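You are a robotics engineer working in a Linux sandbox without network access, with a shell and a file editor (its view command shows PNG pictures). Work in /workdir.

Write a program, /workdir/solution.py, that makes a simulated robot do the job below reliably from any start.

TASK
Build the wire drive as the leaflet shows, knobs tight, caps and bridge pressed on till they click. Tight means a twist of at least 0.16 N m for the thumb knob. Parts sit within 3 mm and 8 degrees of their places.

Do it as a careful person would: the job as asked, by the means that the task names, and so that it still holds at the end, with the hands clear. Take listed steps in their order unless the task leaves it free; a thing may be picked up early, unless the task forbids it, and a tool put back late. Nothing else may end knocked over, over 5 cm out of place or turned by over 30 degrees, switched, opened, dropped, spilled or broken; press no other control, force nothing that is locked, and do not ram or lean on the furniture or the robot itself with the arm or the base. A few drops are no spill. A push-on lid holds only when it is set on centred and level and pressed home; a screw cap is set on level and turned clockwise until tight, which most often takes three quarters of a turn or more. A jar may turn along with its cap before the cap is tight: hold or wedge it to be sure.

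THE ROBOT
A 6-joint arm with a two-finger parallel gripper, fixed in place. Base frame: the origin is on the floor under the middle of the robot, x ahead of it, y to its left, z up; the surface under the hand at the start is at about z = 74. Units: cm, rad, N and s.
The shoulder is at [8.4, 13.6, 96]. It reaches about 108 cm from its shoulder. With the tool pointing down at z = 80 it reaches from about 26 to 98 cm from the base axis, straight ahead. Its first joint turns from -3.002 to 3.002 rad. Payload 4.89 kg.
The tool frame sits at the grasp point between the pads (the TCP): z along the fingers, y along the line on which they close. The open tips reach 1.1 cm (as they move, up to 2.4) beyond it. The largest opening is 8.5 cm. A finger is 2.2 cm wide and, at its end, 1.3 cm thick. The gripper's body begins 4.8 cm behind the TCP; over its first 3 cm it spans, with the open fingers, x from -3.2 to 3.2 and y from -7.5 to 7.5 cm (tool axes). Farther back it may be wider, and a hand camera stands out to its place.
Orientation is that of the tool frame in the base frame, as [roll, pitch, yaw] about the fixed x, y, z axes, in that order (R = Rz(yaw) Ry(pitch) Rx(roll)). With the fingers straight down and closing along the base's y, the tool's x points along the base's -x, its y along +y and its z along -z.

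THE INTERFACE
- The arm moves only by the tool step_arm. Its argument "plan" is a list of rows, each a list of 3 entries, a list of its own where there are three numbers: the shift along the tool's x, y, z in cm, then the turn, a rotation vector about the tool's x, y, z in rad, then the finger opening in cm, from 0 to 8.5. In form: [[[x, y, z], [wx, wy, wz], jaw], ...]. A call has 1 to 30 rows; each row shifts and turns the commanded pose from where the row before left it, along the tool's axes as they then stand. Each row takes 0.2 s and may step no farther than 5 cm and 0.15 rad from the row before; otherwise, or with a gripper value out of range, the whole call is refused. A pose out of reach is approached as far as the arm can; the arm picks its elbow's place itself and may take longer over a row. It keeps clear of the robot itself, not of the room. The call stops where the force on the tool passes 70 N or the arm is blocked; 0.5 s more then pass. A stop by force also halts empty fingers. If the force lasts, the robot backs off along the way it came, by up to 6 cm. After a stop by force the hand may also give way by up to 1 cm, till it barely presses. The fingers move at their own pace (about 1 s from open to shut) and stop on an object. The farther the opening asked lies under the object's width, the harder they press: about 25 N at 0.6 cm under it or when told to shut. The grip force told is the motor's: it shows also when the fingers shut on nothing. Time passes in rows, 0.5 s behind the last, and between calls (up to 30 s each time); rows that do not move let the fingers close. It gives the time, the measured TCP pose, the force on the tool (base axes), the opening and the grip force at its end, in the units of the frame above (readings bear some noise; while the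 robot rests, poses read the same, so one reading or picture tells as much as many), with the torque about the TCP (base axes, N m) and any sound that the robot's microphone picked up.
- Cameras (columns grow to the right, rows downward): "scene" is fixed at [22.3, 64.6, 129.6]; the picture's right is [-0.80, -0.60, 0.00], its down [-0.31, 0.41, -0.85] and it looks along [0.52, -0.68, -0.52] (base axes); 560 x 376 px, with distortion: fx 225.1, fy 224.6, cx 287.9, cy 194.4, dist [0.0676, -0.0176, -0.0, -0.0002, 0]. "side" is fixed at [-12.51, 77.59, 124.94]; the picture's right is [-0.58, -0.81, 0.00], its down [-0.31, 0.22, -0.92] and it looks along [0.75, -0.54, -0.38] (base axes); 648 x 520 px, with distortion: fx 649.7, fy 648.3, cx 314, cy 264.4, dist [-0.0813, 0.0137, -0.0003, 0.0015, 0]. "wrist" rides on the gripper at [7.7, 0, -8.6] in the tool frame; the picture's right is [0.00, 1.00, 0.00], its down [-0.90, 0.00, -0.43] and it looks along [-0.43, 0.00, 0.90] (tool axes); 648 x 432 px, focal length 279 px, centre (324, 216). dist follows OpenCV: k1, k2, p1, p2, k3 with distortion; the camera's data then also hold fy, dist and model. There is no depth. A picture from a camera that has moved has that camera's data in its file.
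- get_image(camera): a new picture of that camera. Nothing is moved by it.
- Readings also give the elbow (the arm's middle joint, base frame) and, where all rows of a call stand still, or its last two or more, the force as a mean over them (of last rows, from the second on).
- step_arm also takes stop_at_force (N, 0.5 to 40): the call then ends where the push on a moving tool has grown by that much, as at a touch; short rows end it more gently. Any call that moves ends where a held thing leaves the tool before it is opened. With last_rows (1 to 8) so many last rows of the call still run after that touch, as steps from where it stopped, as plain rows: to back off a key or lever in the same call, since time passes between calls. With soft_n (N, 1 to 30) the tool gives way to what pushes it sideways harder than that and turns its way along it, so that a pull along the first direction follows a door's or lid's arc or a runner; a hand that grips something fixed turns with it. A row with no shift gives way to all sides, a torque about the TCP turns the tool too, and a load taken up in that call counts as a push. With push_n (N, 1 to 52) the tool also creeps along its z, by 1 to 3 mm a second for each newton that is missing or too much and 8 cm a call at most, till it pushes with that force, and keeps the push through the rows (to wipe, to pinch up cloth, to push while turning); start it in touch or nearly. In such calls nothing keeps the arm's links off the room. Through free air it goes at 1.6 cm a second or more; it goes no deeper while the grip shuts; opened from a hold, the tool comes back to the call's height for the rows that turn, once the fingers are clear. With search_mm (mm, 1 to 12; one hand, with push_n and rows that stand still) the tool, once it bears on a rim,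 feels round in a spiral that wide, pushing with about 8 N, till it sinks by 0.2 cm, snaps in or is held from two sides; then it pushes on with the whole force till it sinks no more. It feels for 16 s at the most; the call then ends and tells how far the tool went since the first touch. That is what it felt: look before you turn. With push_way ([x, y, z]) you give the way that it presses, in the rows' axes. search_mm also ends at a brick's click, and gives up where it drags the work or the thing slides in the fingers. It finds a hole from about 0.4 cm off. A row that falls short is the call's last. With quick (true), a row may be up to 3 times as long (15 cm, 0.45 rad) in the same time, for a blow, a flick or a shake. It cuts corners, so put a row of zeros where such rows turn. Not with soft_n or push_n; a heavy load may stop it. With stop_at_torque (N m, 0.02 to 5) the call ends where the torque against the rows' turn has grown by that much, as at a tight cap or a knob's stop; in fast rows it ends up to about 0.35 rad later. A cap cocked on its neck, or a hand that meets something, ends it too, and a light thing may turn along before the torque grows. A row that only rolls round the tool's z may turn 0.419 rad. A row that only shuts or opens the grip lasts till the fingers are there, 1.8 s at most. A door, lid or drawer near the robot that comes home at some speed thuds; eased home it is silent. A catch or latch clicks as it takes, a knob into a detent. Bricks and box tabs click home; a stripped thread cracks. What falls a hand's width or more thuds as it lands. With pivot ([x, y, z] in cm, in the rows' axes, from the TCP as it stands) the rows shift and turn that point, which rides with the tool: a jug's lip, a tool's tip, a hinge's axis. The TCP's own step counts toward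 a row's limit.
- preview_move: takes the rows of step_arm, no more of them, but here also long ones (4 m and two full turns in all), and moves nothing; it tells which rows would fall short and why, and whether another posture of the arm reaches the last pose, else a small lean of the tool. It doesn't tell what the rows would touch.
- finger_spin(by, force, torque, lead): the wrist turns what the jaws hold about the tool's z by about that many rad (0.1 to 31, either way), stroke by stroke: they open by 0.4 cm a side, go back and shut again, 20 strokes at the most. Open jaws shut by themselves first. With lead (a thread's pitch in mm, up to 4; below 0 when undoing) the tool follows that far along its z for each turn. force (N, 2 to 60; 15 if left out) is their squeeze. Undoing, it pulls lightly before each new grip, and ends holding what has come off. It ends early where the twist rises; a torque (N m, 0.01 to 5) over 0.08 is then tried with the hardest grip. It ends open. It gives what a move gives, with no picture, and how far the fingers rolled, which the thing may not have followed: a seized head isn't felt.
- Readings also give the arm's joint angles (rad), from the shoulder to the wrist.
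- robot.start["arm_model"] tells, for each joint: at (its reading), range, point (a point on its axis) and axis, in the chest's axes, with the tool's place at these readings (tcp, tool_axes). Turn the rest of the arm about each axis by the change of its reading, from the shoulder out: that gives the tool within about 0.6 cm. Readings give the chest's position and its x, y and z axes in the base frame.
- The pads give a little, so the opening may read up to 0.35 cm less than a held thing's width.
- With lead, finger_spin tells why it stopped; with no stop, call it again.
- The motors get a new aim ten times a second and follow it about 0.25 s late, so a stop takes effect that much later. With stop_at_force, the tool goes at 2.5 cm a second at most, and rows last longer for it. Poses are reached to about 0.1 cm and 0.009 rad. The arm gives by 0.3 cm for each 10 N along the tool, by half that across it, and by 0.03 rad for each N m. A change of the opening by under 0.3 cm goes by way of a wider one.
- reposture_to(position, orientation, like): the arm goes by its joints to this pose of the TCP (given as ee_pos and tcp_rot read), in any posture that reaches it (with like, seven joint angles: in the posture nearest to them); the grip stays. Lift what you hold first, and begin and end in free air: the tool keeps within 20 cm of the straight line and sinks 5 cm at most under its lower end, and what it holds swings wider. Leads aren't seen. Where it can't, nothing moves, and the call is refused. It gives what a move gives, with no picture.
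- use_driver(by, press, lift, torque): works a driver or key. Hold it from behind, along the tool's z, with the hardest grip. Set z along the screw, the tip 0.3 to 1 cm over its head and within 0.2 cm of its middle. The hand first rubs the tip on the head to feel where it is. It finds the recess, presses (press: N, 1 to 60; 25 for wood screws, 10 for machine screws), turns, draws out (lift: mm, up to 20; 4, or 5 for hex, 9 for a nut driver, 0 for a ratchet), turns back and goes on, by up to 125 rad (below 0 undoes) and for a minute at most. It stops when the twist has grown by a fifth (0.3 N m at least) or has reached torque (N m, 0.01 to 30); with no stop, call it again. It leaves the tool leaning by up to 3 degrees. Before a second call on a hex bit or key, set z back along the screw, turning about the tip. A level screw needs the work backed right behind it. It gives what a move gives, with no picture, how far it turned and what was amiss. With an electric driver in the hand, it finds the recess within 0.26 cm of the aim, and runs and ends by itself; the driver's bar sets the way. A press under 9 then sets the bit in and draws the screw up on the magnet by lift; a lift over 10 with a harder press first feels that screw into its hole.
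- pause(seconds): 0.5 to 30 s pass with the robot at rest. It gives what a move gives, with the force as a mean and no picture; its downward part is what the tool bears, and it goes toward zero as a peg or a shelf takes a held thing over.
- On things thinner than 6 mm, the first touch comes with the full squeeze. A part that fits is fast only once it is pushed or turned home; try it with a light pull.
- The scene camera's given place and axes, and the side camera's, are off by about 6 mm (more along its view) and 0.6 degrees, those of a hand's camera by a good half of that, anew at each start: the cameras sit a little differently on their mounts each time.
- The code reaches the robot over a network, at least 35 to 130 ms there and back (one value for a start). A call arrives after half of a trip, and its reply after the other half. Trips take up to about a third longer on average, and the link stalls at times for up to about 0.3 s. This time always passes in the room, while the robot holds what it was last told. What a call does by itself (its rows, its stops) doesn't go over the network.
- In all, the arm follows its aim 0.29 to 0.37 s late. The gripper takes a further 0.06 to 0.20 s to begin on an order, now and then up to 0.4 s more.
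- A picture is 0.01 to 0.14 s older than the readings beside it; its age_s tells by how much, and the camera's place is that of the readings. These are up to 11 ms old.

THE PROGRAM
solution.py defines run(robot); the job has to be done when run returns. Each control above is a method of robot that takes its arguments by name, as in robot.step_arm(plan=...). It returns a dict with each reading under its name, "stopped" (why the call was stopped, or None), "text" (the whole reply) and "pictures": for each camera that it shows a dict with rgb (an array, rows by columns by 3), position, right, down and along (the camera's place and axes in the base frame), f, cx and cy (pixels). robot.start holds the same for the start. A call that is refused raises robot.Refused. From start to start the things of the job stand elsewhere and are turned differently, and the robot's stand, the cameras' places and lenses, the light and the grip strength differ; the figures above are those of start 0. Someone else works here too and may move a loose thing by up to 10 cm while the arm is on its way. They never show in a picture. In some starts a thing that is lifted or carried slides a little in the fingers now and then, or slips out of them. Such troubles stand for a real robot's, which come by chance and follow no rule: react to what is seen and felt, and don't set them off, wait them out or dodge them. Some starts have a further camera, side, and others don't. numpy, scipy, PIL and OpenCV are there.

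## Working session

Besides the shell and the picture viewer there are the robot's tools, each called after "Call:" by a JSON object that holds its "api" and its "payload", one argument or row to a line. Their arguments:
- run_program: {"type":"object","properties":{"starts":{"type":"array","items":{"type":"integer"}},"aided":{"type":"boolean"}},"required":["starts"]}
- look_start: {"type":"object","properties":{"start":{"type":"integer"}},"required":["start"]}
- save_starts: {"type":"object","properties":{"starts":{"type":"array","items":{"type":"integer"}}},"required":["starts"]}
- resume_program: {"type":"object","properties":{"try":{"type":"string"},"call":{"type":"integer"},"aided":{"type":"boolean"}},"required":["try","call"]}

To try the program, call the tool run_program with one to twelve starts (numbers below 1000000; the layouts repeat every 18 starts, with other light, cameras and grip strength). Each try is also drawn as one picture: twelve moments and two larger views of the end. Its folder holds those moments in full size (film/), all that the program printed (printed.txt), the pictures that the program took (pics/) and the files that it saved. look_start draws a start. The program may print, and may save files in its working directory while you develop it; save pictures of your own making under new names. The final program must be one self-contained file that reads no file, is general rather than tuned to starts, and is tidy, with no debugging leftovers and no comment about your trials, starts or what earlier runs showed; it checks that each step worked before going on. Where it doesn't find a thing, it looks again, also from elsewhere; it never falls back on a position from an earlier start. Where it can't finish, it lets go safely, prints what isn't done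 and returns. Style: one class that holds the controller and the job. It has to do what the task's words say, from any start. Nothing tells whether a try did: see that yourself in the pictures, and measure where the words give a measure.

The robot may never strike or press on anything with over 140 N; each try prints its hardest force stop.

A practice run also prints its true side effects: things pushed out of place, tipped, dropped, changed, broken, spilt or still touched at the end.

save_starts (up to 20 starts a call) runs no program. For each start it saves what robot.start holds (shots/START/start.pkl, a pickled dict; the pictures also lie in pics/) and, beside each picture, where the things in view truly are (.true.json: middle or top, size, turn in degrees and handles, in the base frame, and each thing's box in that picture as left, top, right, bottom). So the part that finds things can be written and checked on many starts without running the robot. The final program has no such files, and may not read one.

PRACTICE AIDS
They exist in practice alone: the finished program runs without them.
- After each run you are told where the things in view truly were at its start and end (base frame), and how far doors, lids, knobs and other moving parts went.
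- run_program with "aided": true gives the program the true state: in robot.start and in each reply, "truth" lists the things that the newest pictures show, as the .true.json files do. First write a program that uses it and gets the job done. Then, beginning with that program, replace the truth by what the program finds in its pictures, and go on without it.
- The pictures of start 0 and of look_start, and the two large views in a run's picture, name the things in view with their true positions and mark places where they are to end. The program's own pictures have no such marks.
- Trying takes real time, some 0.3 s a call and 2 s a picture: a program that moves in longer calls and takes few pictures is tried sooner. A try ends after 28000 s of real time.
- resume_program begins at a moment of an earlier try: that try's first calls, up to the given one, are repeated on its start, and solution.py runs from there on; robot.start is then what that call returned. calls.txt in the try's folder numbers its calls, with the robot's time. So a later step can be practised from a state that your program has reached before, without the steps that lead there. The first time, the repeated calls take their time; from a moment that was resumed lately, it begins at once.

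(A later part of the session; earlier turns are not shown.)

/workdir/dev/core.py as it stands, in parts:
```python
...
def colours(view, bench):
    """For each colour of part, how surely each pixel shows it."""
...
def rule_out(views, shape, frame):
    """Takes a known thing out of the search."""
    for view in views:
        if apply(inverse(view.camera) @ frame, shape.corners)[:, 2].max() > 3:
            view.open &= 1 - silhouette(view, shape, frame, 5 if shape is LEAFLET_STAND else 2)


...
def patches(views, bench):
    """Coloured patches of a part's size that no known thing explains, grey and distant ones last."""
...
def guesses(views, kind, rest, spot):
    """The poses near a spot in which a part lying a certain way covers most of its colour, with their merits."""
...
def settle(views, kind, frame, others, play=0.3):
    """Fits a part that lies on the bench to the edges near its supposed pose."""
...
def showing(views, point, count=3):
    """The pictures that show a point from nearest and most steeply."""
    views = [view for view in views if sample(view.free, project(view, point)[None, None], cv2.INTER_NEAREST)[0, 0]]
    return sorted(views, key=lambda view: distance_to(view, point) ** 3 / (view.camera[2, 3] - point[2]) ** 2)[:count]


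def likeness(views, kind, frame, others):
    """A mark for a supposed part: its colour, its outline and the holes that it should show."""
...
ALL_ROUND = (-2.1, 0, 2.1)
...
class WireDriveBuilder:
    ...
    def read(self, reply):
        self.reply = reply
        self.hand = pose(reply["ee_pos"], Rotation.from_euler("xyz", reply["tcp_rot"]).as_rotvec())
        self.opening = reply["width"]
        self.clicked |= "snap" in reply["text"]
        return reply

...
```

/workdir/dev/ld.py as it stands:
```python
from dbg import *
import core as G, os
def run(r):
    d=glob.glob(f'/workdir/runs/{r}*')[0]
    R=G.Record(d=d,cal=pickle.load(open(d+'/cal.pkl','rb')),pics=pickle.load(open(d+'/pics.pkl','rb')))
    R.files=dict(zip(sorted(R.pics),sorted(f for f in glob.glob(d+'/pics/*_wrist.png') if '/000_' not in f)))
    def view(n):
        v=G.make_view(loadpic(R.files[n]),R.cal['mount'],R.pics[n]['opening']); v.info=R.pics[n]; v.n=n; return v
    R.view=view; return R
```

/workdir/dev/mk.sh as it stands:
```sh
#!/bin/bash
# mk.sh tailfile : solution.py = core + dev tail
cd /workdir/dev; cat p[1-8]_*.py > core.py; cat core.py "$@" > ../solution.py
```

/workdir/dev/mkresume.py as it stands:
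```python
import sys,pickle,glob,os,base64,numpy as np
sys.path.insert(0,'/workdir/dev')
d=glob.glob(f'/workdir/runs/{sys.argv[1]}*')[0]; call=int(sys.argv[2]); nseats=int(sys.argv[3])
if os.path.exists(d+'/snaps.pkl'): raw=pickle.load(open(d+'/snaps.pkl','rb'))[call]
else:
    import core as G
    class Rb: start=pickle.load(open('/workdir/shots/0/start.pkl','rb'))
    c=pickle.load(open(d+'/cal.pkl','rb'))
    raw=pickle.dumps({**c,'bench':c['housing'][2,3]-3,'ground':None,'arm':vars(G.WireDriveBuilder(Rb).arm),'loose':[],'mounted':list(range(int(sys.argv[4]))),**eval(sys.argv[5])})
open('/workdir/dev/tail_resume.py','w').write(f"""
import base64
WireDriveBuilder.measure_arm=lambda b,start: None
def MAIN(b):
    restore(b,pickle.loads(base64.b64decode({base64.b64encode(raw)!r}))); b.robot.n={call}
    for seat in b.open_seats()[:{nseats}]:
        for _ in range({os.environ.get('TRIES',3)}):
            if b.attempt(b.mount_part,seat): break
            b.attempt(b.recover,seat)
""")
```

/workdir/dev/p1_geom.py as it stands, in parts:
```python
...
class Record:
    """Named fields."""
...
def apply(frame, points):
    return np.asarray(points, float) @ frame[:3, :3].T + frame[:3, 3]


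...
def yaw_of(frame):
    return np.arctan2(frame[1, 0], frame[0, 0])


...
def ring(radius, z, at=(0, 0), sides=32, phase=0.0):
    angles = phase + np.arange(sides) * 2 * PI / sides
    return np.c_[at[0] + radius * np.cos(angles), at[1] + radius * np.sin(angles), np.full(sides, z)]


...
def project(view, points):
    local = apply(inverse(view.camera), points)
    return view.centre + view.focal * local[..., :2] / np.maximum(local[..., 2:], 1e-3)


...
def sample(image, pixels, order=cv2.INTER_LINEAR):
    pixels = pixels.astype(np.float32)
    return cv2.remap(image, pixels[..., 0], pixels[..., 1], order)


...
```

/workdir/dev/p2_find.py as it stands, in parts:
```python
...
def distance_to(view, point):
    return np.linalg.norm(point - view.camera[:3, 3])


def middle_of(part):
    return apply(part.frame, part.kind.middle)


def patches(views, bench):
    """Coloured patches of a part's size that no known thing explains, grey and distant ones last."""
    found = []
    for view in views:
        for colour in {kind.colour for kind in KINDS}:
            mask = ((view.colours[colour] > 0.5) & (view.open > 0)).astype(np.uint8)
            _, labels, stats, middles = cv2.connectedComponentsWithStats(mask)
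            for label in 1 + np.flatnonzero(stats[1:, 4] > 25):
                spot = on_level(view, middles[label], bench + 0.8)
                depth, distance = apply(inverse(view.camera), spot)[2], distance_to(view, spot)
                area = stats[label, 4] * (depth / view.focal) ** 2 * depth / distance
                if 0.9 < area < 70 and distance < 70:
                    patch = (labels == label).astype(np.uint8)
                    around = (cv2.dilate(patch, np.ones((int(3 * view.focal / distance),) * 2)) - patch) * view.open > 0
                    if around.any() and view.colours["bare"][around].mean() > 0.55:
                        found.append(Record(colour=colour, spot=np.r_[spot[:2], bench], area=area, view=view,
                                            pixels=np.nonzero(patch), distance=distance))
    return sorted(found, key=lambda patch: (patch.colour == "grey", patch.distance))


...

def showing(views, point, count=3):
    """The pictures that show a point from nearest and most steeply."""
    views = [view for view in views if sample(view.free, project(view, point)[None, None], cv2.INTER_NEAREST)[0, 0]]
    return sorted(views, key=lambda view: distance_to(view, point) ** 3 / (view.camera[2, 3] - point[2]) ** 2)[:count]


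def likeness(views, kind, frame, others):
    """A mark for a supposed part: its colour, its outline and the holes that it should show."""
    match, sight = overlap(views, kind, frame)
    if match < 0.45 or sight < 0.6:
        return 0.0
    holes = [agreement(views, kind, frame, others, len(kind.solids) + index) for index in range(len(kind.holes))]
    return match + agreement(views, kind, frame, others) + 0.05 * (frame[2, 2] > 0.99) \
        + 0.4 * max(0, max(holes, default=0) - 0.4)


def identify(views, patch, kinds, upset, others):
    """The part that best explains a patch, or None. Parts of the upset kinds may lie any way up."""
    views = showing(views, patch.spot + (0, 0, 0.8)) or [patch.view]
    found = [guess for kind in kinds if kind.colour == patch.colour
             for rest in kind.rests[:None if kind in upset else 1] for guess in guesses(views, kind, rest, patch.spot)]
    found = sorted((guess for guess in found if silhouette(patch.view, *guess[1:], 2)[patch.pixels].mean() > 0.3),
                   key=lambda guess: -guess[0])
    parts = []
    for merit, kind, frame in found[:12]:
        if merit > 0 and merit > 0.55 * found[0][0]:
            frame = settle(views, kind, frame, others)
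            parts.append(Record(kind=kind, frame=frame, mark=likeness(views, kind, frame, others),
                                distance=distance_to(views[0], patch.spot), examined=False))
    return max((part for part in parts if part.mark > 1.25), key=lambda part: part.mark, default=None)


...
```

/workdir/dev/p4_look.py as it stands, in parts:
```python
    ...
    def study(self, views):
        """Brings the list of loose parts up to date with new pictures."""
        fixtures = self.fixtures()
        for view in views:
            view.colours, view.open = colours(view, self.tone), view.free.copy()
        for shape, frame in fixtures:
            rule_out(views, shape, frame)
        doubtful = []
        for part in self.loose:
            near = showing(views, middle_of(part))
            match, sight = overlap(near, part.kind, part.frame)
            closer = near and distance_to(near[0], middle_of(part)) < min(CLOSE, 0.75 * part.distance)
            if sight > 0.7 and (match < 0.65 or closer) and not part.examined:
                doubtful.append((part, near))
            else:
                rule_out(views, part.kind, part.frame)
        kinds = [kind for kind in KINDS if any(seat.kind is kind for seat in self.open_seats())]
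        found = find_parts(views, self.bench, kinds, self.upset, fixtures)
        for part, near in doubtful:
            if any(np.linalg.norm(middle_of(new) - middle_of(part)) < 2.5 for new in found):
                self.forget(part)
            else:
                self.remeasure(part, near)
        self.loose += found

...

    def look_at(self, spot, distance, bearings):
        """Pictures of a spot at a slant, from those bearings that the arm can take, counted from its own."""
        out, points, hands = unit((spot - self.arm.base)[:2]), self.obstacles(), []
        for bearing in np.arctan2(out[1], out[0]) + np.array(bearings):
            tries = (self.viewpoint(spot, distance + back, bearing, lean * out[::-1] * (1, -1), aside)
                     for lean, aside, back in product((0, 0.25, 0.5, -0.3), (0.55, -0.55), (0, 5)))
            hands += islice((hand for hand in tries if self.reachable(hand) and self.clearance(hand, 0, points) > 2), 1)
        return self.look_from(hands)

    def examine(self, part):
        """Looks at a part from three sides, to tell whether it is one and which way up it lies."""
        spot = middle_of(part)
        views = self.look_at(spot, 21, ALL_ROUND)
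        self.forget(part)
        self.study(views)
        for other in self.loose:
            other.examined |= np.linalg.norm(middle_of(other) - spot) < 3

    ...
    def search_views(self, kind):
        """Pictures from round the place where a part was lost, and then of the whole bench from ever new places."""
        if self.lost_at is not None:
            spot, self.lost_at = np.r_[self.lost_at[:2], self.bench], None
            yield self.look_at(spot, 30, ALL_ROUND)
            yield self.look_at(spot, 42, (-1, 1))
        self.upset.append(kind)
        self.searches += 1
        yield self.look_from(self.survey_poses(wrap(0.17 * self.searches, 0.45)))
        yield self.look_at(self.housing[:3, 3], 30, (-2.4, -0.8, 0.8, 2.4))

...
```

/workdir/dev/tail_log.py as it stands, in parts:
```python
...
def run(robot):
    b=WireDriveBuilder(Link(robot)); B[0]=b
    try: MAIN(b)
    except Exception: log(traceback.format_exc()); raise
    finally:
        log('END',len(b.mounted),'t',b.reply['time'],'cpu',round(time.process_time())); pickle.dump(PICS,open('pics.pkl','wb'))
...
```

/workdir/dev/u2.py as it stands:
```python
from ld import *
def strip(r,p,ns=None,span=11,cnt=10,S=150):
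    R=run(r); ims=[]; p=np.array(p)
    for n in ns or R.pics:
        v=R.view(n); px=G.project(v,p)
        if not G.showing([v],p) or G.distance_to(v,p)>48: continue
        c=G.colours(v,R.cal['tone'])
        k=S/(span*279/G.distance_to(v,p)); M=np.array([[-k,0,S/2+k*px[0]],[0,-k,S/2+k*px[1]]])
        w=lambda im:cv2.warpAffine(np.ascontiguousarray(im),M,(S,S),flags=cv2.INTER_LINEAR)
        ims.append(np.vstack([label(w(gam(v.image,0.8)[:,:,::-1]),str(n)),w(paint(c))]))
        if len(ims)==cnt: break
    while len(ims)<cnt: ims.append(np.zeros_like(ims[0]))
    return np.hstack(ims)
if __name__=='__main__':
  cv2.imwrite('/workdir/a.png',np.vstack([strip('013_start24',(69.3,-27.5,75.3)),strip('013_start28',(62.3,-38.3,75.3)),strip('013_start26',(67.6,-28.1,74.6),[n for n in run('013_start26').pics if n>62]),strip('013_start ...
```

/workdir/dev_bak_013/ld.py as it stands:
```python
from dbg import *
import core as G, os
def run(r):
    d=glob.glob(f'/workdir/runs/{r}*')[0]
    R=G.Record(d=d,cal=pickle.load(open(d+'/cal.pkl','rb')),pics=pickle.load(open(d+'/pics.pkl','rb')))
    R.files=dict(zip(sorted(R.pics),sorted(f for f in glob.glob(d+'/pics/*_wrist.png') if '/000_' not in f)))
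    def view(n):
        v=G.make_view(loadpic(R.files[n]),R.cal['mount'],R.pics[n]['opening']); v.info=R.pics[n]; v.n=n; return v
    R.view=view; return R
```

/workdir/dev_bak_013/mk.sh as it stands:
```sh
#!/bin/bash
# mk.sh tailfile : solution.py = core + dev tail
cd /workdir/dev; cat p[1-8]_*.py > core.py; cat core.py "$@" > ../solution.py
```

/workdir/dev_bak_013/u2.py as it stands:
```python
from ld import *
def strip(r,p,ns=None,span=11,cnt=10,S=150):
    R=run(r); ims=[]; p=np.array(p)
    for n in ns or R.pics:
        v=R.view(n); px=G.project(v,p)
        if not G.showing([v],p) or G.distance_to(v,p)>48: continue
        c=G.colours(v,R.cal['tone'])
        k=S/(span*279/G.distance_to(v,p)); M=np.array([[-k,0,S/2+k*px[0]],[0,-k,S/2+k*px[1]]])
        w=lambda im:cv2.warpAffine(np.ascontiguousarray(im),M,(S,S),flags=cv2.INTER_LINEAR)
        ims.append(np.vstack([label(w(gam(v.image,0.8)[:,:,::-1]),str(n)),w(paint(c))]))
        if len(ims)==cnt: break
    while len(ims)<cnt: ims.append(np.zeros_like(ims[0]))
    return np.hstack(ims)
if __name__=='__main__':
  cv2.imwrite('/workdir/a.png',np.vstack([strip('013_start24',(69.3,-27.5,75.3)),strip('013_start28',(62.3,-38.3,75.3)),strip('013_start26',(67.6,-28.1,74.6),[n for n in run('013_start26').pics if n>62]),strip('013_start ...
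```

```bash
cd /workdir/dev; cat ../runs/017_start47/log.txt | cut -c1-1200; python - <<'E'
from u2 import *
cv2.imwrite('/workdir/a.png',strip('017_start47',(48.9,2.3,75),span=16))
E
python mkresume.py 016_start48 268 1 8 "dict(lost_at=np.array([86.78,4.99,86.65]),upset=[6],jaw=0.0)"; TRIES=1 python mkresume.py 016_start48 268 1 8 "dict(lost_at=np.array([86.78,4.99,86.65]),upset=[6],jaw=0.0)"; bash mk.sh tail_log.py tail_resume.py
```

```text
 study [pic3] + 16 minmark 1.62 odd [('left red arm', 1), ('right red arm', -1)] - []
housing [66.73 14.97 76.95] [-0.03  0.15 -0.21]
['<yellow cap [80.8  4.7 74.8] up1.0 m1.83>', '<left red arm [48.7  2.6 74.7] up1.0 m1.62>', '<inlet guide [82.1 34.3 75.3] up1.0 m1.79>', '<left red arm [45.7 24.4 74.7] up1.0 m2.08>', '<green bridge [53.9 46.8 74.8] up1.0 m1.79>', '<outlet guide [ 76.5 -25.   75.3] up1.0 m1.73>', '<yellow cap [70.5 55.  74.8] up1.0 m1.86>', '<drive roll [74.8 21.  74.6] up1.0 m1.90>', '<middle guide [74.1 -7.  75.3] up1.0 m1.64>', '<thumb knob [82.2 -2.1 75.1] up1.0 m1.74>', '<tensioner [52.7 36.8 74.8] up1.0 m1.81>', '<drive roll [65.7 43.5 74.6] up1.0 m2.00>', '<pressure roll [71.5 44.5 74.6] up1.0 m2.03>', '<tensioner [ 58.8 -20.2  74.8] up1.0 m1.77>', '<pressure roll [ 85.2 -25.   74.6] up1.0 m2.02>', '<thumb knob [73.8 70.9 75.1] up1.0 m1.62>']
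END 0 t 70.0 cpu 44
```

View /workdir/a.png

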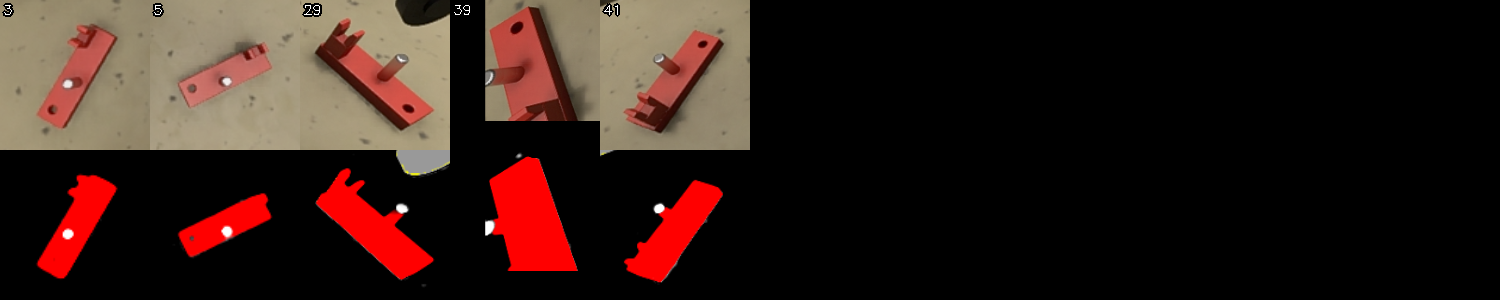

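```bash
cd /workdir/dev; cat > w2.py <<'E'
from u2 import *
R=run('017_start47'); V=[R.view(n) for n in R.pics]
for v in V: v.colours=G.colours(v,R.cal['tone']); v.open=v.free.copy()
fx=[(G.HOUSING,R.cal['housing']),(G.HOUSING_FOOT,R.cal['housing']),(G.LEAFLET_STAND,R.cal['leaflet'])]
for s,f in fx: G.rule_out(V,s,f)
P=[p for p in G.patches(V,73.95) if p.colour=='red' and np.linalg.norm(p.spot[:2]-(48.9,2.3))<5]
for p in P[:3]:
    vs=G.showing(V,p.spot+(0,0,.8)); print(p.spot,p.view.n,p.area,[v.n for v in vs])
    for k in G.RED_ARMS:
        for m,kind,f in G.guesses(vs,k,k.rests[0],p.spot):
            g=G.settle(vs,kind,f,fx); print('  ',k.name,round(m,1),G.apply(f,k.middle),round(np.degrees(G.yaw_of(f))),'->',G.apply(g,k.middle),round(np.degrees(G.yaw_of(g))),round(G.likeness(vs,k,g,fx),2))
E
python w2.py
```

```text
[50.961  0.794 73.95 ] 33 10.025388383189718 [33, 13, 39]
   left red arm 49.1 [48.961  1.994 74.7  ] 126 -> [49.088  1.888 74.7  ] 130 1.58
   left red arm 48.2 [48.561  2.594 74.7  ] -50 -> [48.719  2.571 74.7  ] -51 1.62
   right red arm 51.4 [48.961  2.194 74.7  ] -50 -> [49.225  1.974 74.7  ] -50 0.0
   right red arm 48.9 [48.361  2.394 74.7  ] 133 -> [48.595  2.487 74.7  ] 130 1.58
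[48.745  2.734 73.95 ] 39 20.51043082295585 [5, 39, 3]
   left red arm 78.0 [49.145  1.934 74.7  ] 133 -> [49.118  1.846 74.7  ] 130 1.58
   left red arm 74.3 [48.745  2.534 74.7  ] -50 -> [48.739  2.545 74.7  ] -51 1.5
   right red arm 81.4 [49.345  1.934 74.7  ] -50 -> [49.204  1.995 74.7  ] -50 2.13
   right red arm 76.4 [48.545  2.534 74.7  ] 133 -> [48.569  2.513 74.7  ] 130 1.54
[48.813  2.749 73.95 ] 29 22.47727518056018 [5, 39, 3]
   left red arm 77.9 [49.213  1.949 74.7  ] 133 -> [49.114  1.851 74.7  ] 130 1.58
   left red arm 74.8 [48.813  2.549 74.7  ] -50 -> [48.697  2.597 74.7  ] -51 1.5
   right red arm 81.8 [49.213  1.949 74.7  ] -50 -> [49.205  1.994 74.7  ] -50 2.13
   right red arm 76.7 [48.613  2.549 74.7  ] 133 -> [48.58   2.499 74.7  ] 129 1.54
```

Call:
{"api": "resume_program", "payload": {
  "try": "016_start48",
  "call": 268,
  "aided": true
}}

```text
start 48: the program ran to its end; ended at 884 s after 34 calls; force stops 0; side effects: none; picture: runs/018_start48/film.png
truly, at the start (base frame, cm): inlet guide middle [92.2, 27.9, 75.3], turned 78.0 degrees; middle guide middle [85.3, -29.8, 75.3], turned 107.0 degrees; outlet guide middle [74.8, -11.6, 75.3], turned -117.0 degrees; drive roll middle [68.0, 18.0, 74.6], turned 17.0 degrees; left red arm middle [61.3, 21.7, 75.7], turned -86.0 degrees; pressure roll middle [94.4, 57.1, 74.6], turned 5.0 degrees; tensioner middle [58.6, 53.7, 74.9], turned -136.0 degrees; drive roll middle [64.5, -15.2, 74.6], turned 81.0 degrees; right red arm middle [89.2, 3.2, 75.7], turned 117.0 degrees; pressure roll middle [65.9, -25.9, 74.6], turned 59.0 degrees; tensioner middle [75.7, -27.9, 74.9], turned -40.0 degrees; thumb knob middle [85.5, 26.8, 75.0], turned -179.0 degrees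; yellow cap middle [94.1, 43.6, 74.6], turned 108.0 degrees; thumb knob middle [87.6, -17.8, 75.0], turned -180.0 degrees; yellow cap middle [86.3, -8.6, 74.6], turned -12.0 degrees; green bridge middle [84.3, 42.7, 74.8], turned -73.0 degrees
truly, at the end (base frame, cm): inlet guide middle [76.7, 24.9, 78.3], turned -90.0 degrees; middle guide middle [76.7, 15.0, 78.3], turned 90.0 degrees; outlet guide middle [77.4, -8.5, 75.3], turned 126.0 degrees; drive roll middle [74.7, 19.5, 78.6], turned 90.0 degrees; left red arm middle [61.3, 21.7, 75.7], turned -86.0 degrees; pressure roll middle [94.4, 57.1, 74.6], turned 5.0 degrees; tensioner middle [58.6, 53.7, 74.9], turned -136.0 degrees; drive roll middle [64.5, -15.2, 74.6], turned 81.0 degrees; right red arm middle [79.2, 10.0, 78.7], turned -90.0 degrees; pressure roll middle [65.9, -25.9, 74.6], turned 59.0 degrees; tensioner middle [75.7, -27.9, 74.9], turned -40.0 degrees; thumb knob middle [74.7, 19.5, 80.2], turned 147.0 degrees; yellow cap middle [94.1, 43.6, 74.6], turned 108.0 degrees; thumb knob middle [74.6, 10.5, 80.5], turned 72.0 degrees; yellow cap middle [86.3, -8.6, 74.6], turned -12.0 degrees; green bridge middle [84.3, 42.7, 74.8], turned -73.0 degrees
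```

```bash
cd /workdir/dev; python - <<'E'
def rep(a,b):
    global s
    assert s.count(a)==1,(s.count(a),a); s=s.replace(a,b)
s=open('p2_find.py').read()
rep('''    """Coloured patches of a part's size that no known thing explains, grey and distant ones last."""''',
'''    """Coloured patches of a part's size that no known thing explains; grey, cut-off and distant ones come last."""''')
rep('''                        found.append(Record(colour=colour, spot=np.r_[spot[:2], bench], area=area, view=view,
                                            pixels=np.nonzero(patch), distance=distance))
    return sorted(found, key=lambda patch: (patch.colour == "grey", patch.distance))
''','''                        cut = (cv2.dilate(patch, np.ones((3, 3))) > view.open).any()
                        found.append(Record(colour=colour, spot=np.r_[spot[:2], bench], view=view,
                                            pixels=np.nonzero(patch), distance=distance, cut=cut))
    return sorted(found, key=lambda patch: (patch.colour == "grey", patch.cut, patch.distance))
''')
a=s.index('def showing('); b=s.index('def likeness(')
s=s[:a]+'''def showing(views, point, radius=0.0):
    """The three pictures that show a point from nearest and most steeply, and the most of a circle round it."""
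    def cost(view):
        share = sample(view.open, project(view, point + ring(radius, 0))[None], cv2.INTER_NEAREST).mean()
        return distance_to(view, point) ** 3 / (view.camera[2, 3] - point[2]) ** 2 / (0.1 + share) ** 2

    views = [view for view in views if sample(view.free, project(view, point)[None, None], cv2.INTER_NEAREST)[0, 0]]
    return sorted(views, key=cost)[:3]


'''+s[b:]
rep('''    views = showing(views, patch.spot + (0, 0, 0.8)) or [patch.view]
    found = [guess for kind in kinds if kind.colour == patch.colour
             for rest in kind.rests[:None if kind in upset else 1] for guess in guesses(views, kind, rest, patch.spot)]
''','''    kinds = [kind for kind in kinds if kind.colour == patch.colour]
    views = showing(views, patch.spot + (0, 0, 0.8), 4) or [patch.view]
    found = [guess for kind in kinds for rest in kind.rests[:None if kind in upset else 1]
             for guess in guesses(views, kind, rest, patch.spot)]
''')
rep('def showing(views, point, radius=0.0):','def showing(views, point, radius):')
open('p2_find.py','w').write(s)
s=open('p4_look.py').read()
rep("near = showing(views, middle_of(part))","near = showing(views, middle_of(part), part.kind.radius)")
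rep('''    def look_at(self, spot, distance, bearings):''','''    def look_at(self, spot, distance, bearings, slant=0.55):''')
rep("(0.55, -0.55), (0, 5)))","(slant, -slant), (0, 5, 10)))")
rep('''        """Looks at a part from three sides, to tell whether it is one and which way up it lies."""
        spot = middle_of(part)
        views = self.look_at(spot, 21, ALL_ROUND)
''','''        """Looks at a part from three sides and from above, to tell whether it is one and which way up it lies."""
        spot = middle_of(part)
        views = self.look_at(spot, 21, ALL_ROUND) + self.look_at(spot, 24, (0,), slant=0)
''')
rep('''        self.searches += 1
''','''        self.searches += 1
        self.loose = [part for part in self.loose if part.examined or part.kind.colour != kind.colour]
''')
open('p4_look.py','w').write(s)
s=open('u2.py').read()
rep("if not G.showing([v],p) or","v.open=v.free\n        if not G.showing([v],p,0) or")
open('u2.py','w').write(s)
E
cat v2.py; bash mk.sh tail_log.py
```

```text
from ld import *
import time,collections
def truthall(R,upto):
    T={}
    out=[]
    for n in R.pics:
        if n<=upto:
            for t in R.pics[n]['truth']:
                if t['name'] in [k.name for k in G.KINDS] and not any(o['name']==t['name'] and np.linalg.norm(np.subtract(o['centre'],t['centre']))<1 for o in out): out.append(t)
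    return out
def test(r):
    R=run(r); ns=[n for n in R.pics if n<=31]
    V=[R.view(n) for n in ns]
    fx=[(G.HOUSING,R.cal['housing']),(G.HOUSING_FOOT,R.cal['housing']),(G.LEAFLET_STAND,R.cal['leaflet'])]
    t0=time.time()
    for v in V: v.colours,v.open=G.colours(v,R.cal['tone']),v.free.copy()
    for s,f in fx: G.rule_out(V,s,f)
    P=G.find_parts(V,R.cal['housing'][2,3]-3,G.KINDS,[],fx)
    T=truthall(R,31); miss=[];ok=[]
    for t in T:
        m=[p for p in P if p.kind.name==t['name'] and np.linalg.norm(G.apply(p.frame,(p.kind.corners.min(0)+p.kind.corners.max(0))/2)-t['centre'])<0.8]
        if m: P.remove(m[0]); ok.append(m[0].mark)
        else: miss.append((t['name'],t['centre']))
    print(r,len(ok),'minmark',np.round(sorted(ok)[:3],2),'MISS',miss,'FALSE',[(p.kind.name,G.middle_of(p).round(1),round(p.mark,2)) for p in P],round(time.time()-t0),flush=True)
if __name__=='__main__':
    import multiprocessing as mp
    cv2.setNumThreads(1)
    rs=[os.path.basename(d) for a in sys.argv[1:] for d in sorted(glob.glob(f'/workdir/runs/{a}*'))]
    with mp.Pool(2) as p: p.map(test,rs,1)
```

```bash
cd /workdir/dev; sed -i 's/n<=31/n<=41/; s/truthall(R,31)/truthall(R,41)/' v2.py; python v2.py 017
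```

```text
017_start47 16 minmark [1.55 1.62 1.74] MISS [] FALSE [] 37
```

Call:
{"api": "run_program", "payload": {
  "starts": [55,56,57,58,59,60,61,62,64,65],
  "aided": true
}}

```text
start 55: the program ran to its end; ended at 1047 s after 397 calls; force stops 0; side effects: none; picture: runs/019_start55/film.png
truly, at the start (base frame, cm): inlet guide middle [78.0, 18.2, 75.3], turned -89.0 degrees; middle guide middle [72.9, -12.5, 75.3], turned 163.0 degrees; outlet guide middle [51.7, -25.6, 75.3], turned -123.0 degrees; drive roll middle [62.1, 48.4, 74.6], turned 12.0 degrees; left red arm middle [73.9, 34.7, 75.7], turned 95.0 degrees; pressure roll middle [64.4, 31.3, 74.6], turned 110.0 degrees; tensioner middle [52.7, 33.7, 74.9], turned -68.0 degrees; drive roll middle [52.3, -6.5, 74.6], turned -56.0 degrees; right red arm middle [83.0, -20.4, 75.7], turned -87.0 degrees; pressure roll middle [63.3, -43.8, 74.6], turned -47.0 degrees; tensioner middle [58.2, -37.7, 74.9], turned -96.0 degrees; thumb knob middle [67.8, 55.7, 75.0], turned 135.0 degrees; yellow cap middle [74.0, 17.1, 74.6], turned 114.0 degrees; thumb knob middle [49.9, 10.0, 75.0], turned -100.0 degrees; yellow cap middle [75.1, -17.3, 74.6], turned 119.0 degrees; green bridge middle [79.6, 40.2, 74.8], turned -113.0 degrees
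truly, at the end (base frame, cm): inlet guide middle [66.7, 19.9, 78.3], turned -90.0 degrees; middle guide middle [66.7, 10.0, 78.3], turned -90.0 degrees; outlet guide middle [66.7, 0.1, 78.3], turned 90.0 degrees; drive roll middle [64.7, 5.5, 78.6], turned -33.0 degrees; left red arm middle [69.3, 15.0, 78.7], turned -90.0 degrees; pressure roll middle [68.8, 14.5, 78.6], turned 52.0 degrees; tensioner middle [69.3, 18.6, 79.6], turned -90.0 degrees; drive roll middle [64.6, 14.5, 78.6], turned -31.0 degrees; right red arm middle [69.2, 5.0, 78.7], turned -90.0 degrees; pressure roll middle [68.8, 5.5, 78.6], turned -36.0 degrees; tensioner middle [69.3, 1.4, 79.6], turned -91.0 degrees; thumb knob middle [64.7, 5.5, 80.2], turned 99.0 degrees; yellow cap middle [68.8, 5.5, 79.9], turned 163.0 degrees; thumb knob middle [64.7, 14.5, 80.2], turned 175.0 degrees; yellow cap middle [68.8, 14.5, 79.9], turned -161.0 degrees; green bridge middle [69.5, 10.0, 79.7], turned -90.0 degrees
The wire drive is built.

start 56: the program ran to its end; ended at 1099 s after 405 calls; force stops 0; side effects: none; picture: runs/019_start56/film.png
truly, at the start (base frame, cm): inlet guide middle [49.9, 43.8, 75.3], turned 174.0 degrees; middle guide middle [72.0, -18.3, 75.3], turned 119.0 degrees; outlet guide middle [83.5, 19.9, 75.3], turned -104.0 degrees; drive roll middle [76.1, 64.9, 74.6], turned -108.0 degrees; left red arm middle [69.0, 43.9, 75.7], turned 140.0 degrees; pressure roll middle [76.4, 33.0, 74.6], turned -30.0 degrees; tensioner middle [92.0, 46.6, 74.9], turned -74.0 degrees; drive roll middle [59.4, 4.9, 74.6], turned -20.0 degrees; right red arm middle [78.0, -0.6, 75.7], turned -100.0 degrees; pressure roll middle [58.9, -5.4, 74.6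], turned 11.0 degrees; tensioner middle [55.0, -15.8, 74.9], turned -43.0 degrees; thumb knob middle [83.5, 57.1, 75.0], turned 14.0 degrees; yellow cap middle [76.9, 47.4, 74.6], turned 158.0 degrees; thumb knob middle [77.4, 7.9, 75.0], turned 68.0 degrees; yellow cap middle [63.2, -31.5, 74.6], turned -116.0 degrees; green bridge middle [47.9, 52.8, 74.8], turned 95.0 degrees
truly, at the end (base frame, cm): inlet guide middle [66.7, 29.9, 78.3], turned -90.0 degrees; middle guide middle [66.7, 20.0, 78.3], turned 90.0 degrees; outlet guide middle [66.7, 10.1, 78.3], turned 90.0 degrees; drive roll middle [64.7, 15.5, 78.6], turned -90.0 degrees; left red arm middle [69.2, 25.0, 78.7], turned -90.0 degrees; pressure roll middle [68.8, 24.5, 78.6], turned -83.0 degrees; tensioner middle [69.3, 11.4, 79.6], turned -90.0 degrees; drive roll middle [64.7, 24.5, 78.6], turned 29.0 degrees; right red arm middle [69.3, 15.0, 78.7], turned -90.0 degrees; pressure roll middle [68.8, 15.5, 78.6], turned 11.0 degrees; tensioner middle [69.3, 28.7, 79.6], turned -89.0 degrees; thumb knob middle [64.7, 15.5, 80.2], turned 0.0 degrees; yellow cap middle [68.8, 24.5, 79.9], turned -171.0 degrees; thumb knob middle [64.6, 24.5, 80.2], turned -16.0 degrees; yellow cap middle [68.8, 15.5, 79.9], turned -146.0 degrees; green bridge middle [69.5, 20.0, 79.7], turned 90.0 degrees
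the drive roll was not between the fingers
The wire drive is built.

start 57: the program ran to its end; ended at 1217 s after 465 calls; force stops 0; side effects: none; picture: runs/019_start57/film.png
truly, at the start (base frame, cm): inlet guide middle [86.7, 52.0, 75.3], turned -95.0 degrees; middle guide middle [87.1, -38.1, 75.3], turned 143.0 degrees; outlet guide middle [70.3, -50.7, 75.3], turned -79.0 degrees; drive roll middle [67.2, 31.5, 74.6], turned 146.0 degrees; left red arm middle [80.4, 46.2, 75.7], turned 86.0 degrees; pressure roll middle [58.5, 20.2, 74.6], turned -178.0 degrees; tensioner middle [62.3, 49.2, 74.9], turned -107.0 degrees; drive roll middle [81.0, 12.8, 74.6], turned -121.0 degrees; right red arm middle [94.8, -31.2, 75.7], turned 12.0 degrees; pressure roll middle [75.9, -28.2, 74.6], turned 56.0 degrees; tensioner middle [67.6, -35.0, 74.9], turned 153.0 degrees; thumb knob middle [86.8, 4.7, 75.0], turned -136.0 degrees; yellow cap middle [89.4, 15.6, 74.6], turned 156.0 degrees; thumb knob middle [66.9, -13.5, 75.0], turned -55.0 degrees; yellow cap middle [83.0, -8.8, 74.6], turned 22.0 degrees; green bridge middle [98.3, 37.0, 74.8], turned -177.0 degrees
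truly, at the end (base frame, cm): inlet guide middle [71.7, 14.9, 78.3], turned -92.0 degrees; middle guide middle [71.7, 5.0, 78.3], turned 90.0 degrees; outlet guide middle [71.7, -4.9, 78.3], turned 90.0 degrees; drive roll middle [69.6, 0.5, 78.6], turned -149.0 degrees; left red arm middle [74.1, 10.0, 78.7], turned -89.0 degrees; pressure roll middle [73.7, 9.5, 78.6], turned 131.0 degrees; tensioner middle [74.3, -3.6, 79.6], turned -90.0 degrees; drive roll middle [69.6, 9.5, 78.6], turned 150.0 degrees; right red arm middle [74.2, 0.0, 78.7], turned -89.0 degrees; pressure roll middle [73.8, 0.5, 78.6], turned 67.0 degrees; tensioner middle [74.3, 13.7, 79.6], turned -90.0 degrees; thumb knob middle [69.7, 9.5, 80.2], turned 138.0 degrees; yellow cap middle [73.8, 0.5, 79.9], turned 85.0 degrees; thumb knob middle [69.7, 0.5, 80.2], turned 1.0 degrees; yellow cap middle [73.7, 9.5, 79.9], turned 92.0 degrees; green bridge middle [74.5, 5.0, 79.7], turned 90.0 degrees
the drive roll slipped out of the fingers
the drive roll was not between the fingers
the drive roll lies where the fingers cannot take it
The wire drive is built.

start 58: the program ran to its end; ended at 1001 s after 391 calls; force stops 0; side effects: none; picture: runs/019_start58/film.png
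truly, at the start (base frame, cm): inlet guide middle [41.5, 23.4, 75.3], turned 123.0 degrees; middle guide middle [69.8, 6.4, 75.3], turned 54.0 degrees; outlet guide middle [72.5, -32.8, 75.3], turned -5.0 degrees; drive roll middle [46.9, 40.2, 74.6], turned 169.0 degrees; left red arm middle [66.8, 17.6, 75.7], turned -110.0 degrees; pressure roll middle [62.2, 38.7, 74.6], turned 179.0 degrees; tensioner middle [43.2, 65.5, 74.9], turned 90.0 degrees; drive roll middle [56.1, -16.0, 74.6], turned -76.0 degrees; right red arm middle [79.3, -22.8, 75.7], turned -64.0 degrees; pressure roll middle [69.5, -9.5, 74.6], turned 80.0 degrees; tensioner middle [56.1, -30.3, 74.9], turned 169.0 degrees; thumb knob middle [49.9, 14.1, 75.0], turned -108.0 degrees; yellow cap middle [51.7, 37.6, 74.6], turned 95.0 degrees; thumb knob middle [61.8, -13.1, 75.0], turned 159.0 degrees; yellow cap middle [47.0, 3.4, 74.6], turned -166.0 degrees; green bridge middle [64.8, 30.8, 74.8], turned -75.0 degrees
truly, at the end (base frame, cm): inlet guide middle [56.7, 19.9, 78.3], turned -90.0 degrees; middle guide middle [56.7, 10.0, 78.3], turned 90.0 degrees; outlet guide middle [56.7, 0.1, 78.3], turned 90.0 degrees; drive roll middle [54.6, 5.5, 78.6], turned 150.0 degrees; left red arm middle [59.1, 15.0, 78.7], turned -89.0 degrees; pressure roll middle [58.7, 5.5, 78.6], turned 125.0 degrees; tensioner middle [59.3, 1.4, 79.6], turned -90.0 degrees; drive roll middle [54.6, 14.5, 78.6], turned -29.0 degrees; right red arm middle [59.2, 5.0, 78.7], turned -90.0 degrees; pressure roll middle [58.7, 14.5, 78.6], turned 48.0 degrees; tensioner middle [59.3, 18.6, 79.6], turned -90.0 degrees; thumb knob middle [54.7, 5.5, 80.2], turned -124.0 degrees; yellow cap middle [58.7,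 5.5, 79.9], turned -4.0 degrees; thumb knob middle [54.7, 14.5, 80.2], turned 94.0 degrees; yellow cap middle [58.7, 14.5, 79.9], turned -95.0 degrees; green bridge middle [59.5, 10.0, 79.7], turned -91.0 degrees
The wire drive is built.

start 59: the program ran to its end; ended at 1191 s after 454 calls; force stops 0; side effects: none; picture: runs/019_start59/film.png
truly, at the start (base frame, cm): inlet guide middle [77.6, 49.5, 75.3], turned 178.0 degrees; middle guide middle [64.0, 7.4, 75.3], turned 52.0 degrees; outlet guide middle [70.2, 16.8, 75.3], turned 115.0 degrees; drive roll middle [63.1, 54.9, 74.6], turned 158.0 degrees; left red arm middle [68.1, 77.3, 75.7], turned 152.0 degrees; pressure roll middle [57.0, 77.2, 74.6], turned 108.0 degrees; tensioner middle [59.5, 66.2, 74.9], turned 44.0 degrees; drive roll middle [54.2, 32.0, 74.6], turned -79.0 degrees; right red arm middle [72.8, 5.5, 75.7], turned -36.0 degrees; pressure roll middle [49.7, 16.9, 74.6], turned -64.0 degrees; tensioner middle [52.2, 2.4, 74.9], turned -146.0 degrees; thumb knob middle [78.0, 67.4, 75.0], turned -73.0 degrees; thumb knob middle [51.7, 24.5, 75.0], turned -163.0 degrees; yellow cap middle [49.4, -13.5, 74.6], turned -24.0 degrees; green bridge middle [73.0, 37.1, 74.8], turned 104.0 degrees
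truly, at the end (base frame, cm): inlet guide middle [61.7, 34.9, 78.3], turned -91.0 degrees; middle guide middle [61.7, 25.0, 78.3], turned 90.0 degrees; outlet guide middle [61.7, 15.1, 78.3], turned 90.0 degrees; drive roll middle [59.6, 29.5, 78.6], turned 151.0 degrees; left red arm middle [64.1, 30.0, 78.7], turned -89.0 degrees; pressure roll middle [63.8, 20.5, 78.6], turned 165.0 degrees; tensioner middle [64.3, 16.4, 79.6], turned -90.0 degrees; drive roll middle [59.6, 20.5, 78.6], turned -150.0 degrees; right red arm middle [64.2, 20.0, 78.7], turned -90.0 degrees; pressure roll middle [63.7, 29.5, 78.6], turned -104.0 degrees; tensioner middle [64.3, 33.7, 79.6], turned -89.0 degrees; thumb knob middle [59.7, 20.5, 80.2], turned -117.0 degrees; yellow cap middle [63.8, 20.5, 79.9], turned 154.0 degrees; thumb knob middle [59.7, 29.5, 80.2], turned 93.0 degrees; yellow cap middle [63.7, 29.5, 79.9], turned 66.0 degrees; green bridge middle [64.5, 25.0, 79.7], turned 89.0 degrees
The wire drive is built.

start 60: the program ran to its end; ended at 1003 s after 390 calls; force stops 0; side effects: none; picture: runs/019_start60/film.png
truly, at the start (base frame, cm): inlet guide middle [65.2, 27.6, 75.3], turned -122.0 degrees; middle guide middle [82.6, 7.9, 75.3], turned 151.0 degrees; outlet guide middle [69.3, -27.5, 75.3], turned 26.0 degrees; drive roll middle [73.8, 30.3, 74.6], turned -74.0 degrees; left red arm middle [54.5, 22.7, 75.7], turned -153.0 degrees; pressure roll middle [60.2, 46.3, 74.6], turned 97.0 degrees; tensioner middle [76.6, 39.8, 74.9], turned -106.0 degrees; drive roll middle [87.0, -23.7, 74.6], turned -126.0 degrees; right red arm middle [58.7, -3.5, 75.7], turned 91.0 degrees; pressure roll middle [66.7, -14.1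, 74.6], turned 97.0 degrees; tensioner middle [50.4, -39.5, 74.9], turned 2.0 degrees; thumb knob middle [59.7, 52.2, 75.0], turned 156.0 degrees; yellow cap middle [72.6, 24.7, 74.6], turned 71.0 degrees; thumb knob middle [57.5, -31.2, 75.0], turned 96.0 degrees; yellow cap middle [73.8, -21.2, 74.6], turned -150.0 degrees; green bridge middle [53.3, 5.3, 74.8], turned 5.0 degrees
truly, at the end (base frame, cm): inlet guide middle [66.7, 14.9, 78.3], turned -90.0 degrees; middle guide middle [66.7, 5.0, 78.3], turned 90.0 degrees; outlet guide middle [66.7, -4.9, 78.3], turned 90.0 degrees; drive roll middle [64.6, 0.5, 78.6], turned -92.0 degrees; left red arm middle [69.2, 10.0, 78.7], turned -90.0 degrees; pressure roll middle [68.8, 0.5, 78.6], turned 48.0 degrees; tensioner middle [69.3, 13.7, 79.6], turned -89.0 degrees; drive roll middle [64.7, 9.5, 78.6], turned -90.0 degrees; right red arm middle [69.3, 0.0, 78.7], turned -89.0 degrees; pressure roll middle [68.8, 9.5, 78.6], turned 118.0 degrees; tensioner middle [69.3, -3.6, 79.6], turned -89.0 degrees; thumb knob middle [64.7, 0.5, 80.2], turned 102.0 degrees; yellow cap middle [68.8, 0.5, 79.9], turned -19.0 degrees; thumb knob middle [64.7, 9.5, 80.2], turned 51.0 degrees; yellow cap middle [68.8, 9.5, 79.9], turned -70.0 degrees; green bridge middle [69.5, 5.0, 79.7], turned -90.0 degrees
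The wire drive is built.

start 61: the program ran to its end; ended at 1297 s after 518 calls; force stops 0; side effects: none; picture: runs/019_start61/film.png
truly, at the start (base frame, cm): inlet guide middle [68.1, 73.1, 75.3], turned 71.0 degrees; middle guide middle [76.1, 19.4, 75.3], turned 67.0 degrees; outlet guide middle [56.6, -5.2, 75.3], turned 156.0 degrees; drive roll middle [84.4, 50.5, 74.6], turned -176.0 degrees; left red arm middle [70.9, 56.9, 75.7], turned -77.0 degrees; pressure roll middle [74.0, 27.9, 74.6], turned -41.0 degrees; tensioner middle [61.3, 71.1, 74.9], turned 2.0 degrees; drive roll middle [44.1, -15.0, 74.6], turned 73.0 degrees; right red arm middle [79.2, -16.3, 75.7], turned 165.0 degrees; pressure roll middle [76.7, -1.3, 74.6], turned 31.0 degrees; tensioner middle [63.1, -27.8, 74.9], turned -17.0 degrees; thumb knob middle [69.3, 42.2, 75.0], turned 131.0 degrees; yellow cap middle [51.8, 54.0, 74.6], turned -41.0 degrees; thumb knob middle [70.1, 5.0, 75.0], turned -100.0 degrees; yellow cap middle [69.0, -7.1, 74.6], turned 53.0 degrees; green bridge middle [43.1, 61.7, 74.8], turned 131.0 degrees
truly, at the end (base frame, cm): inlet guide middle [61.7, 24.9, 78.3], turned -90.0 degrees; middle guide middle [61.7, 15.0, 78.3], turned 90.0 degrees; outlet guide middle [61.7, 5.1, 78.3], turned 90.0 degrees; drive roll middle [59.7, 10.5, 78.6], turned -150.0 degrees; left red arm middle [64.3, 20.0, 78.7], turned -91.0 degrees; pressure roll middle [63.8, 19.6, 78.6], turned -89.0 degrees; tensioner middle [64.3, 6.4, 79.6], turned -90.0 degrees; drive roll middle [59.7, 19.5, 78.6], turned -150.0 degrees; right red arm middle [64.2, 10.0, 78.7], turned -90.0 degrees; pressure roll middle [63.7, 10.5, 78.6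], turned 78.0 degrees; tensioner middle [64.3, 23.6, 79.6], turned -90.0 degrees; thumb knob middle [59.7, 10.5, 80.2], turned 55.0 degrees; yellow cap middle [63.7, 10.5, 79.9], turned -151.0 degrees; thumb knob middle [59.6, 19.5, 80.2], turned -117.0 degrees; yellow cap middle [63.8, 19.5, 79.9], turned 123.0 degrees; green bridge middle [64.5, 15.0, 79.7], turned 90.0 degrees
the drive roll slipped out of the fingers
the drive roll was not between the fingers
the drive roll slipped out of the fingers
the pressure roll slipped out of the fingers
The wire drive is built.

start 62: the program ran to its end; ended at 2397 s after 488 calls; force stops 0; side effects: none; picture: runs/019_start62/film.png
truly, at the start (base frame, cm): inlet guide middle [71.6, 38.3, 75.3], turned 100.0 degrees; middle guide middle [70.6, -38.6, 75.3], turned 31.0 degrees; outlet guide middle [53.9, -19.2, 75.3], turned -67.0 degrees; drive roll middle [78.4, 15.5, 74.6], turned 141.0 degrees; left red arm middle [70.8, 47.4, 75.7], turned -162.0 degrees; pressure roll middle [49.3, 24.8, 74.6], turned 105.0 degrees; tensioner middle [80.0, 59.3, 74.9], turned 62.0 degrees; drive roll middle [60.9, -8.7, 74.6], turned 51.0 degrees; right red arm middle [76.8, -22.2, 75.7], turned -104.0 degrees; pressure roll middle [75.5, -8.2, 74.6], turned -150.0 degrees; tensioner middle [69.7, -22.6, 74.9], turned -164.0 degrees; thumb knob middle [50.8, 46.7, 75.0], turned -36.0 degrees; yellow cap middle [60.1, 21.9, 74.6], turned 171.0 degrees; thumb knob middle [90.8, -15.3, 75.0], turned 175.0 degrees; green bridge middle [54.5, 3.4, 74.8], turned -124.0 degrees
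truly, at the end (base frame, cm): inlet guide middle [66.7, 19.9, 78.3], turned -90.0 degrees; middle guide middle [66.7, 10.0, 78.3], turned 90.0 degrees; outlet guide middle [66.7, 0.1, 78.3], turned 90.0 degrees; drive roll middle [64.7, 14.5, 78.6], turned 150.0 degrees; left red arm middle [69.2, 15.0, 78.7], turned -90.0 degrees; pressure roll middle [68.8, 5.4, 78.6], turned 65.0 degrees; tensioner middle [80.0, 59.3, 74.9], turned 62.0 degrees; drive roll middle [64.6, 5.5, 78.6], turned 90.0 degrees; right red arm middle [69.2, 5.0, 78.7], turned -90.0 degrees; pressure roll middle [68.8, 14.5, 78.6], turned 177.0 degrees; tensioner middle [69.7, -22.6, 74.9], turned -164.0 degrees; thumb knob middle [64.7, 5.5, 80.2], turned -66.0 degrees; yellow cap middle [60.1, 21.9, 74.6], turned 171.0 degrees; thumb knob middle [64.7, 14.5, 80.2], turned 110.0 degrees; yellow cap middle [73.8, -0.3, 74.6], turned -164.0 degrees; green bridge middle [69.5, 10.0, 79.7], turned -90.0 degrees
no good hold was found on the yellow cap
no good hold was found on the yellow cap
no good hold was found on the yellow cap
no good hold was found on the yellow cap
no good hold was found on the yellow cap
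no good hold was found on the yellow cap
Not mounted: yellow cap, yellow cap, tensioner, tensioner

start 64: the program ran to its end; ended at 1217 s after 453 calls; force stops 0; side effects: none; picture: runs/019_start64/film.png
truly, at the start (base frame, cm): inlet guide middle [57.9, 59.4, 75.3], turned -3.0 degrees; middle guide middle [54.7, 4.5, 75.3], turned 74.0 degrees; outlet guide middle [62.3, -38.3, 75.3], turned -169.0 degrees; drive roll middle [70.4, 12.4, 74.6], turned 107.0 degrees; left red arm middle [88.5, 48.1, 75.7], turned 77.0 degrees; pressure roll middle [45.5, 11.9, 74.6], turned 141.0 degrees; tensioner middle [58.0, 45.2, 74.9], turned 45.0 degrees; drive roll middle [71.5, 24.2, 74.6], turned 105.0 degrees; right red arm middle [77.4, -14.9, 75.7], turned 160.0 degrees; pressure roll middle [58.0, -11.6, 74.6], turned 150.0 degrees; tensioner middle [49.0, -26.0, 74.9], turned -179.0 degrees; thumb knob middle [73.6, 32.0, 75.0], turned -141.0 degrees; yellow cap middle [55.6, 55.5, 74.6], turned -128.0 degrees; thumb knob middle [45.7, -15.1, 75.0], turned 43.0 degrees; yellow cap middle [64.2, -26.2, 74.6], turned -102.0 degrees; green bridge middle [69.0, 35.7, 74.8], turned 102.0 degrees
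truly, at the end (base frame, cm): inlet guide middle [61.7, 19.9, 78.3], turned -90.0 degrees; middle guide middle [61.7, 10.0, 78.3], turned 90.0 degrees; outlet guide middle [61.7, 0.1, 78.3], turned 90.0 degrees; drive roll middle [59.7, 5.5, 78.6], turned 30.0 degrees; left red arm middle [64.2, 15.0, 78.7], turned -90.0 degrees; pressure roll middle [63.8, 14.5, 78.6], turned 95.0 degrees; tensioner middle [64.3, 1.4, 79.6], turned -90.0 degrees; drive roll middle [59.7, 14.5, 78.6], turned 30.0 degrees; right red arm middle [64.3, 5.0, 78.7], turned -90.0 degrees; pressure roll middle [63.8, 5.5, 78.6], turned 154.0 degrees; tensioner middle [64.3, 18.7, 79.6], turned -89.0 degrees; thumb knob middle [59.7, 14.5, 80.2], turned 104.0 degrees; yellow cap middle [63.8, 5.5, 79.9], turned 122.0 degrees; thumb knob middle [59.6, 5.5, 80.2], turned 76.0 degrees; yellow cap middle [63.8, 14.5, 79.9], turned -11.0 degrees; green bridge middle [64.5, 10.0, 79.7], turned 90.0 degrees
the drive roll was not between the fingers
the green bridge slipped out of the fingers
The wire drive is built.

start 65: the program ran to its end; ended at 1155 s after 441 calls; force stops 0; side effects: none; picture: runs/019_start65/film.png
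truly, at the start (base frame, cm): inlet guide middle [82.2, 35.0, 75.3], turned 88.0 degrees; middle guide middle [74.1, -6.9, 75.3], turned 113.0 degrees; outlet guide middle [76.2, -24.3, 75.3], turned 116.0 degrees; drive roll middle [65.8, 43.5, 74.6], turned -171.0 degrees; left red arm middle [45.5, 24.7, 75.7], turned 150.0 degrees; pressure roll middle [71.6, 44.5, 74.6], turned 88.0 degrees; tensioner middle [54.1, 37.6, 74.9], turned 120.0 degrees; drive roll middle [74.8, 21.0, 74.6], turned -27.0 degrees; right red arm middle [48.9, 2.3, 75.7], turned -51.0 degrees; pressure roll middle [85.3, -25.0, 74.6], turned 78.0 degrees; tensioner middle [60.4, -19.8, 74.9], turned 106.0 degrees; thumb knob middle [74.0, 71.0, 75.0], turned 89.0 degrees; yellow cap middle [70.6, 55.0, 74.6], turned 103.0 degrees; thumb knob middle [82.2, -2.1, 75.0], turned 25.0 degrees; yellow cap middle [80.8, 4.8, 74.6], turned 56.0 degrees; green bridge middle [53.9, 46.9, 74.8], turned 165.0 degrees
truly, at the end (base frame, cm): inlet guide middle [66.7, 24.9, 78.3], turned -90.0 degrees; middle guide middle [66.7, 15.0, 78.3], turned 90.0 degrees; outlet guide middle [66.7, 5.1, 78.3], turned 90.0 degrees; drive roll middle [64.7, 19.5, 78.6], turned 92.0 degrees; left red arm middle [69.1, 20.0, 78.7], turned -89.0 degrees; pressure roll middle [68.7, 19.4, 78.6], turned 24.0 degrees; tensioner middle [69.3, 6.3, 79.6], turned -90.0 degrees; drive roll middle [64.6, 10.5, 78.6], turned -92.0 degrees; right red arm middle [69.2, 10.0, 78.7], turned -90.0 degrees; pressure roll middle [68.7, 10.5, 78.6], turned 83.0 degrees; tensioner middle [69.3, 23.6, 79.6], turned -90.0 degrees; thumb knob middle [64.7, 10.5, 80.2], turned 29.0 degrees; yellow cap middle [68.7, 10.5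, 79.9], turned 4.0 degrees; thumb knob middle [64.7, 19.5, 80.2], turned -50.0 degrees; yellow cap middle [68.7, 19.5, 79.9], turned 116.0 degrees; green bridge middle [69.5, 15.0, 79.7], turned 90.0 degrees
the thumb knob was not between the fingers
The wire drive is built.
```

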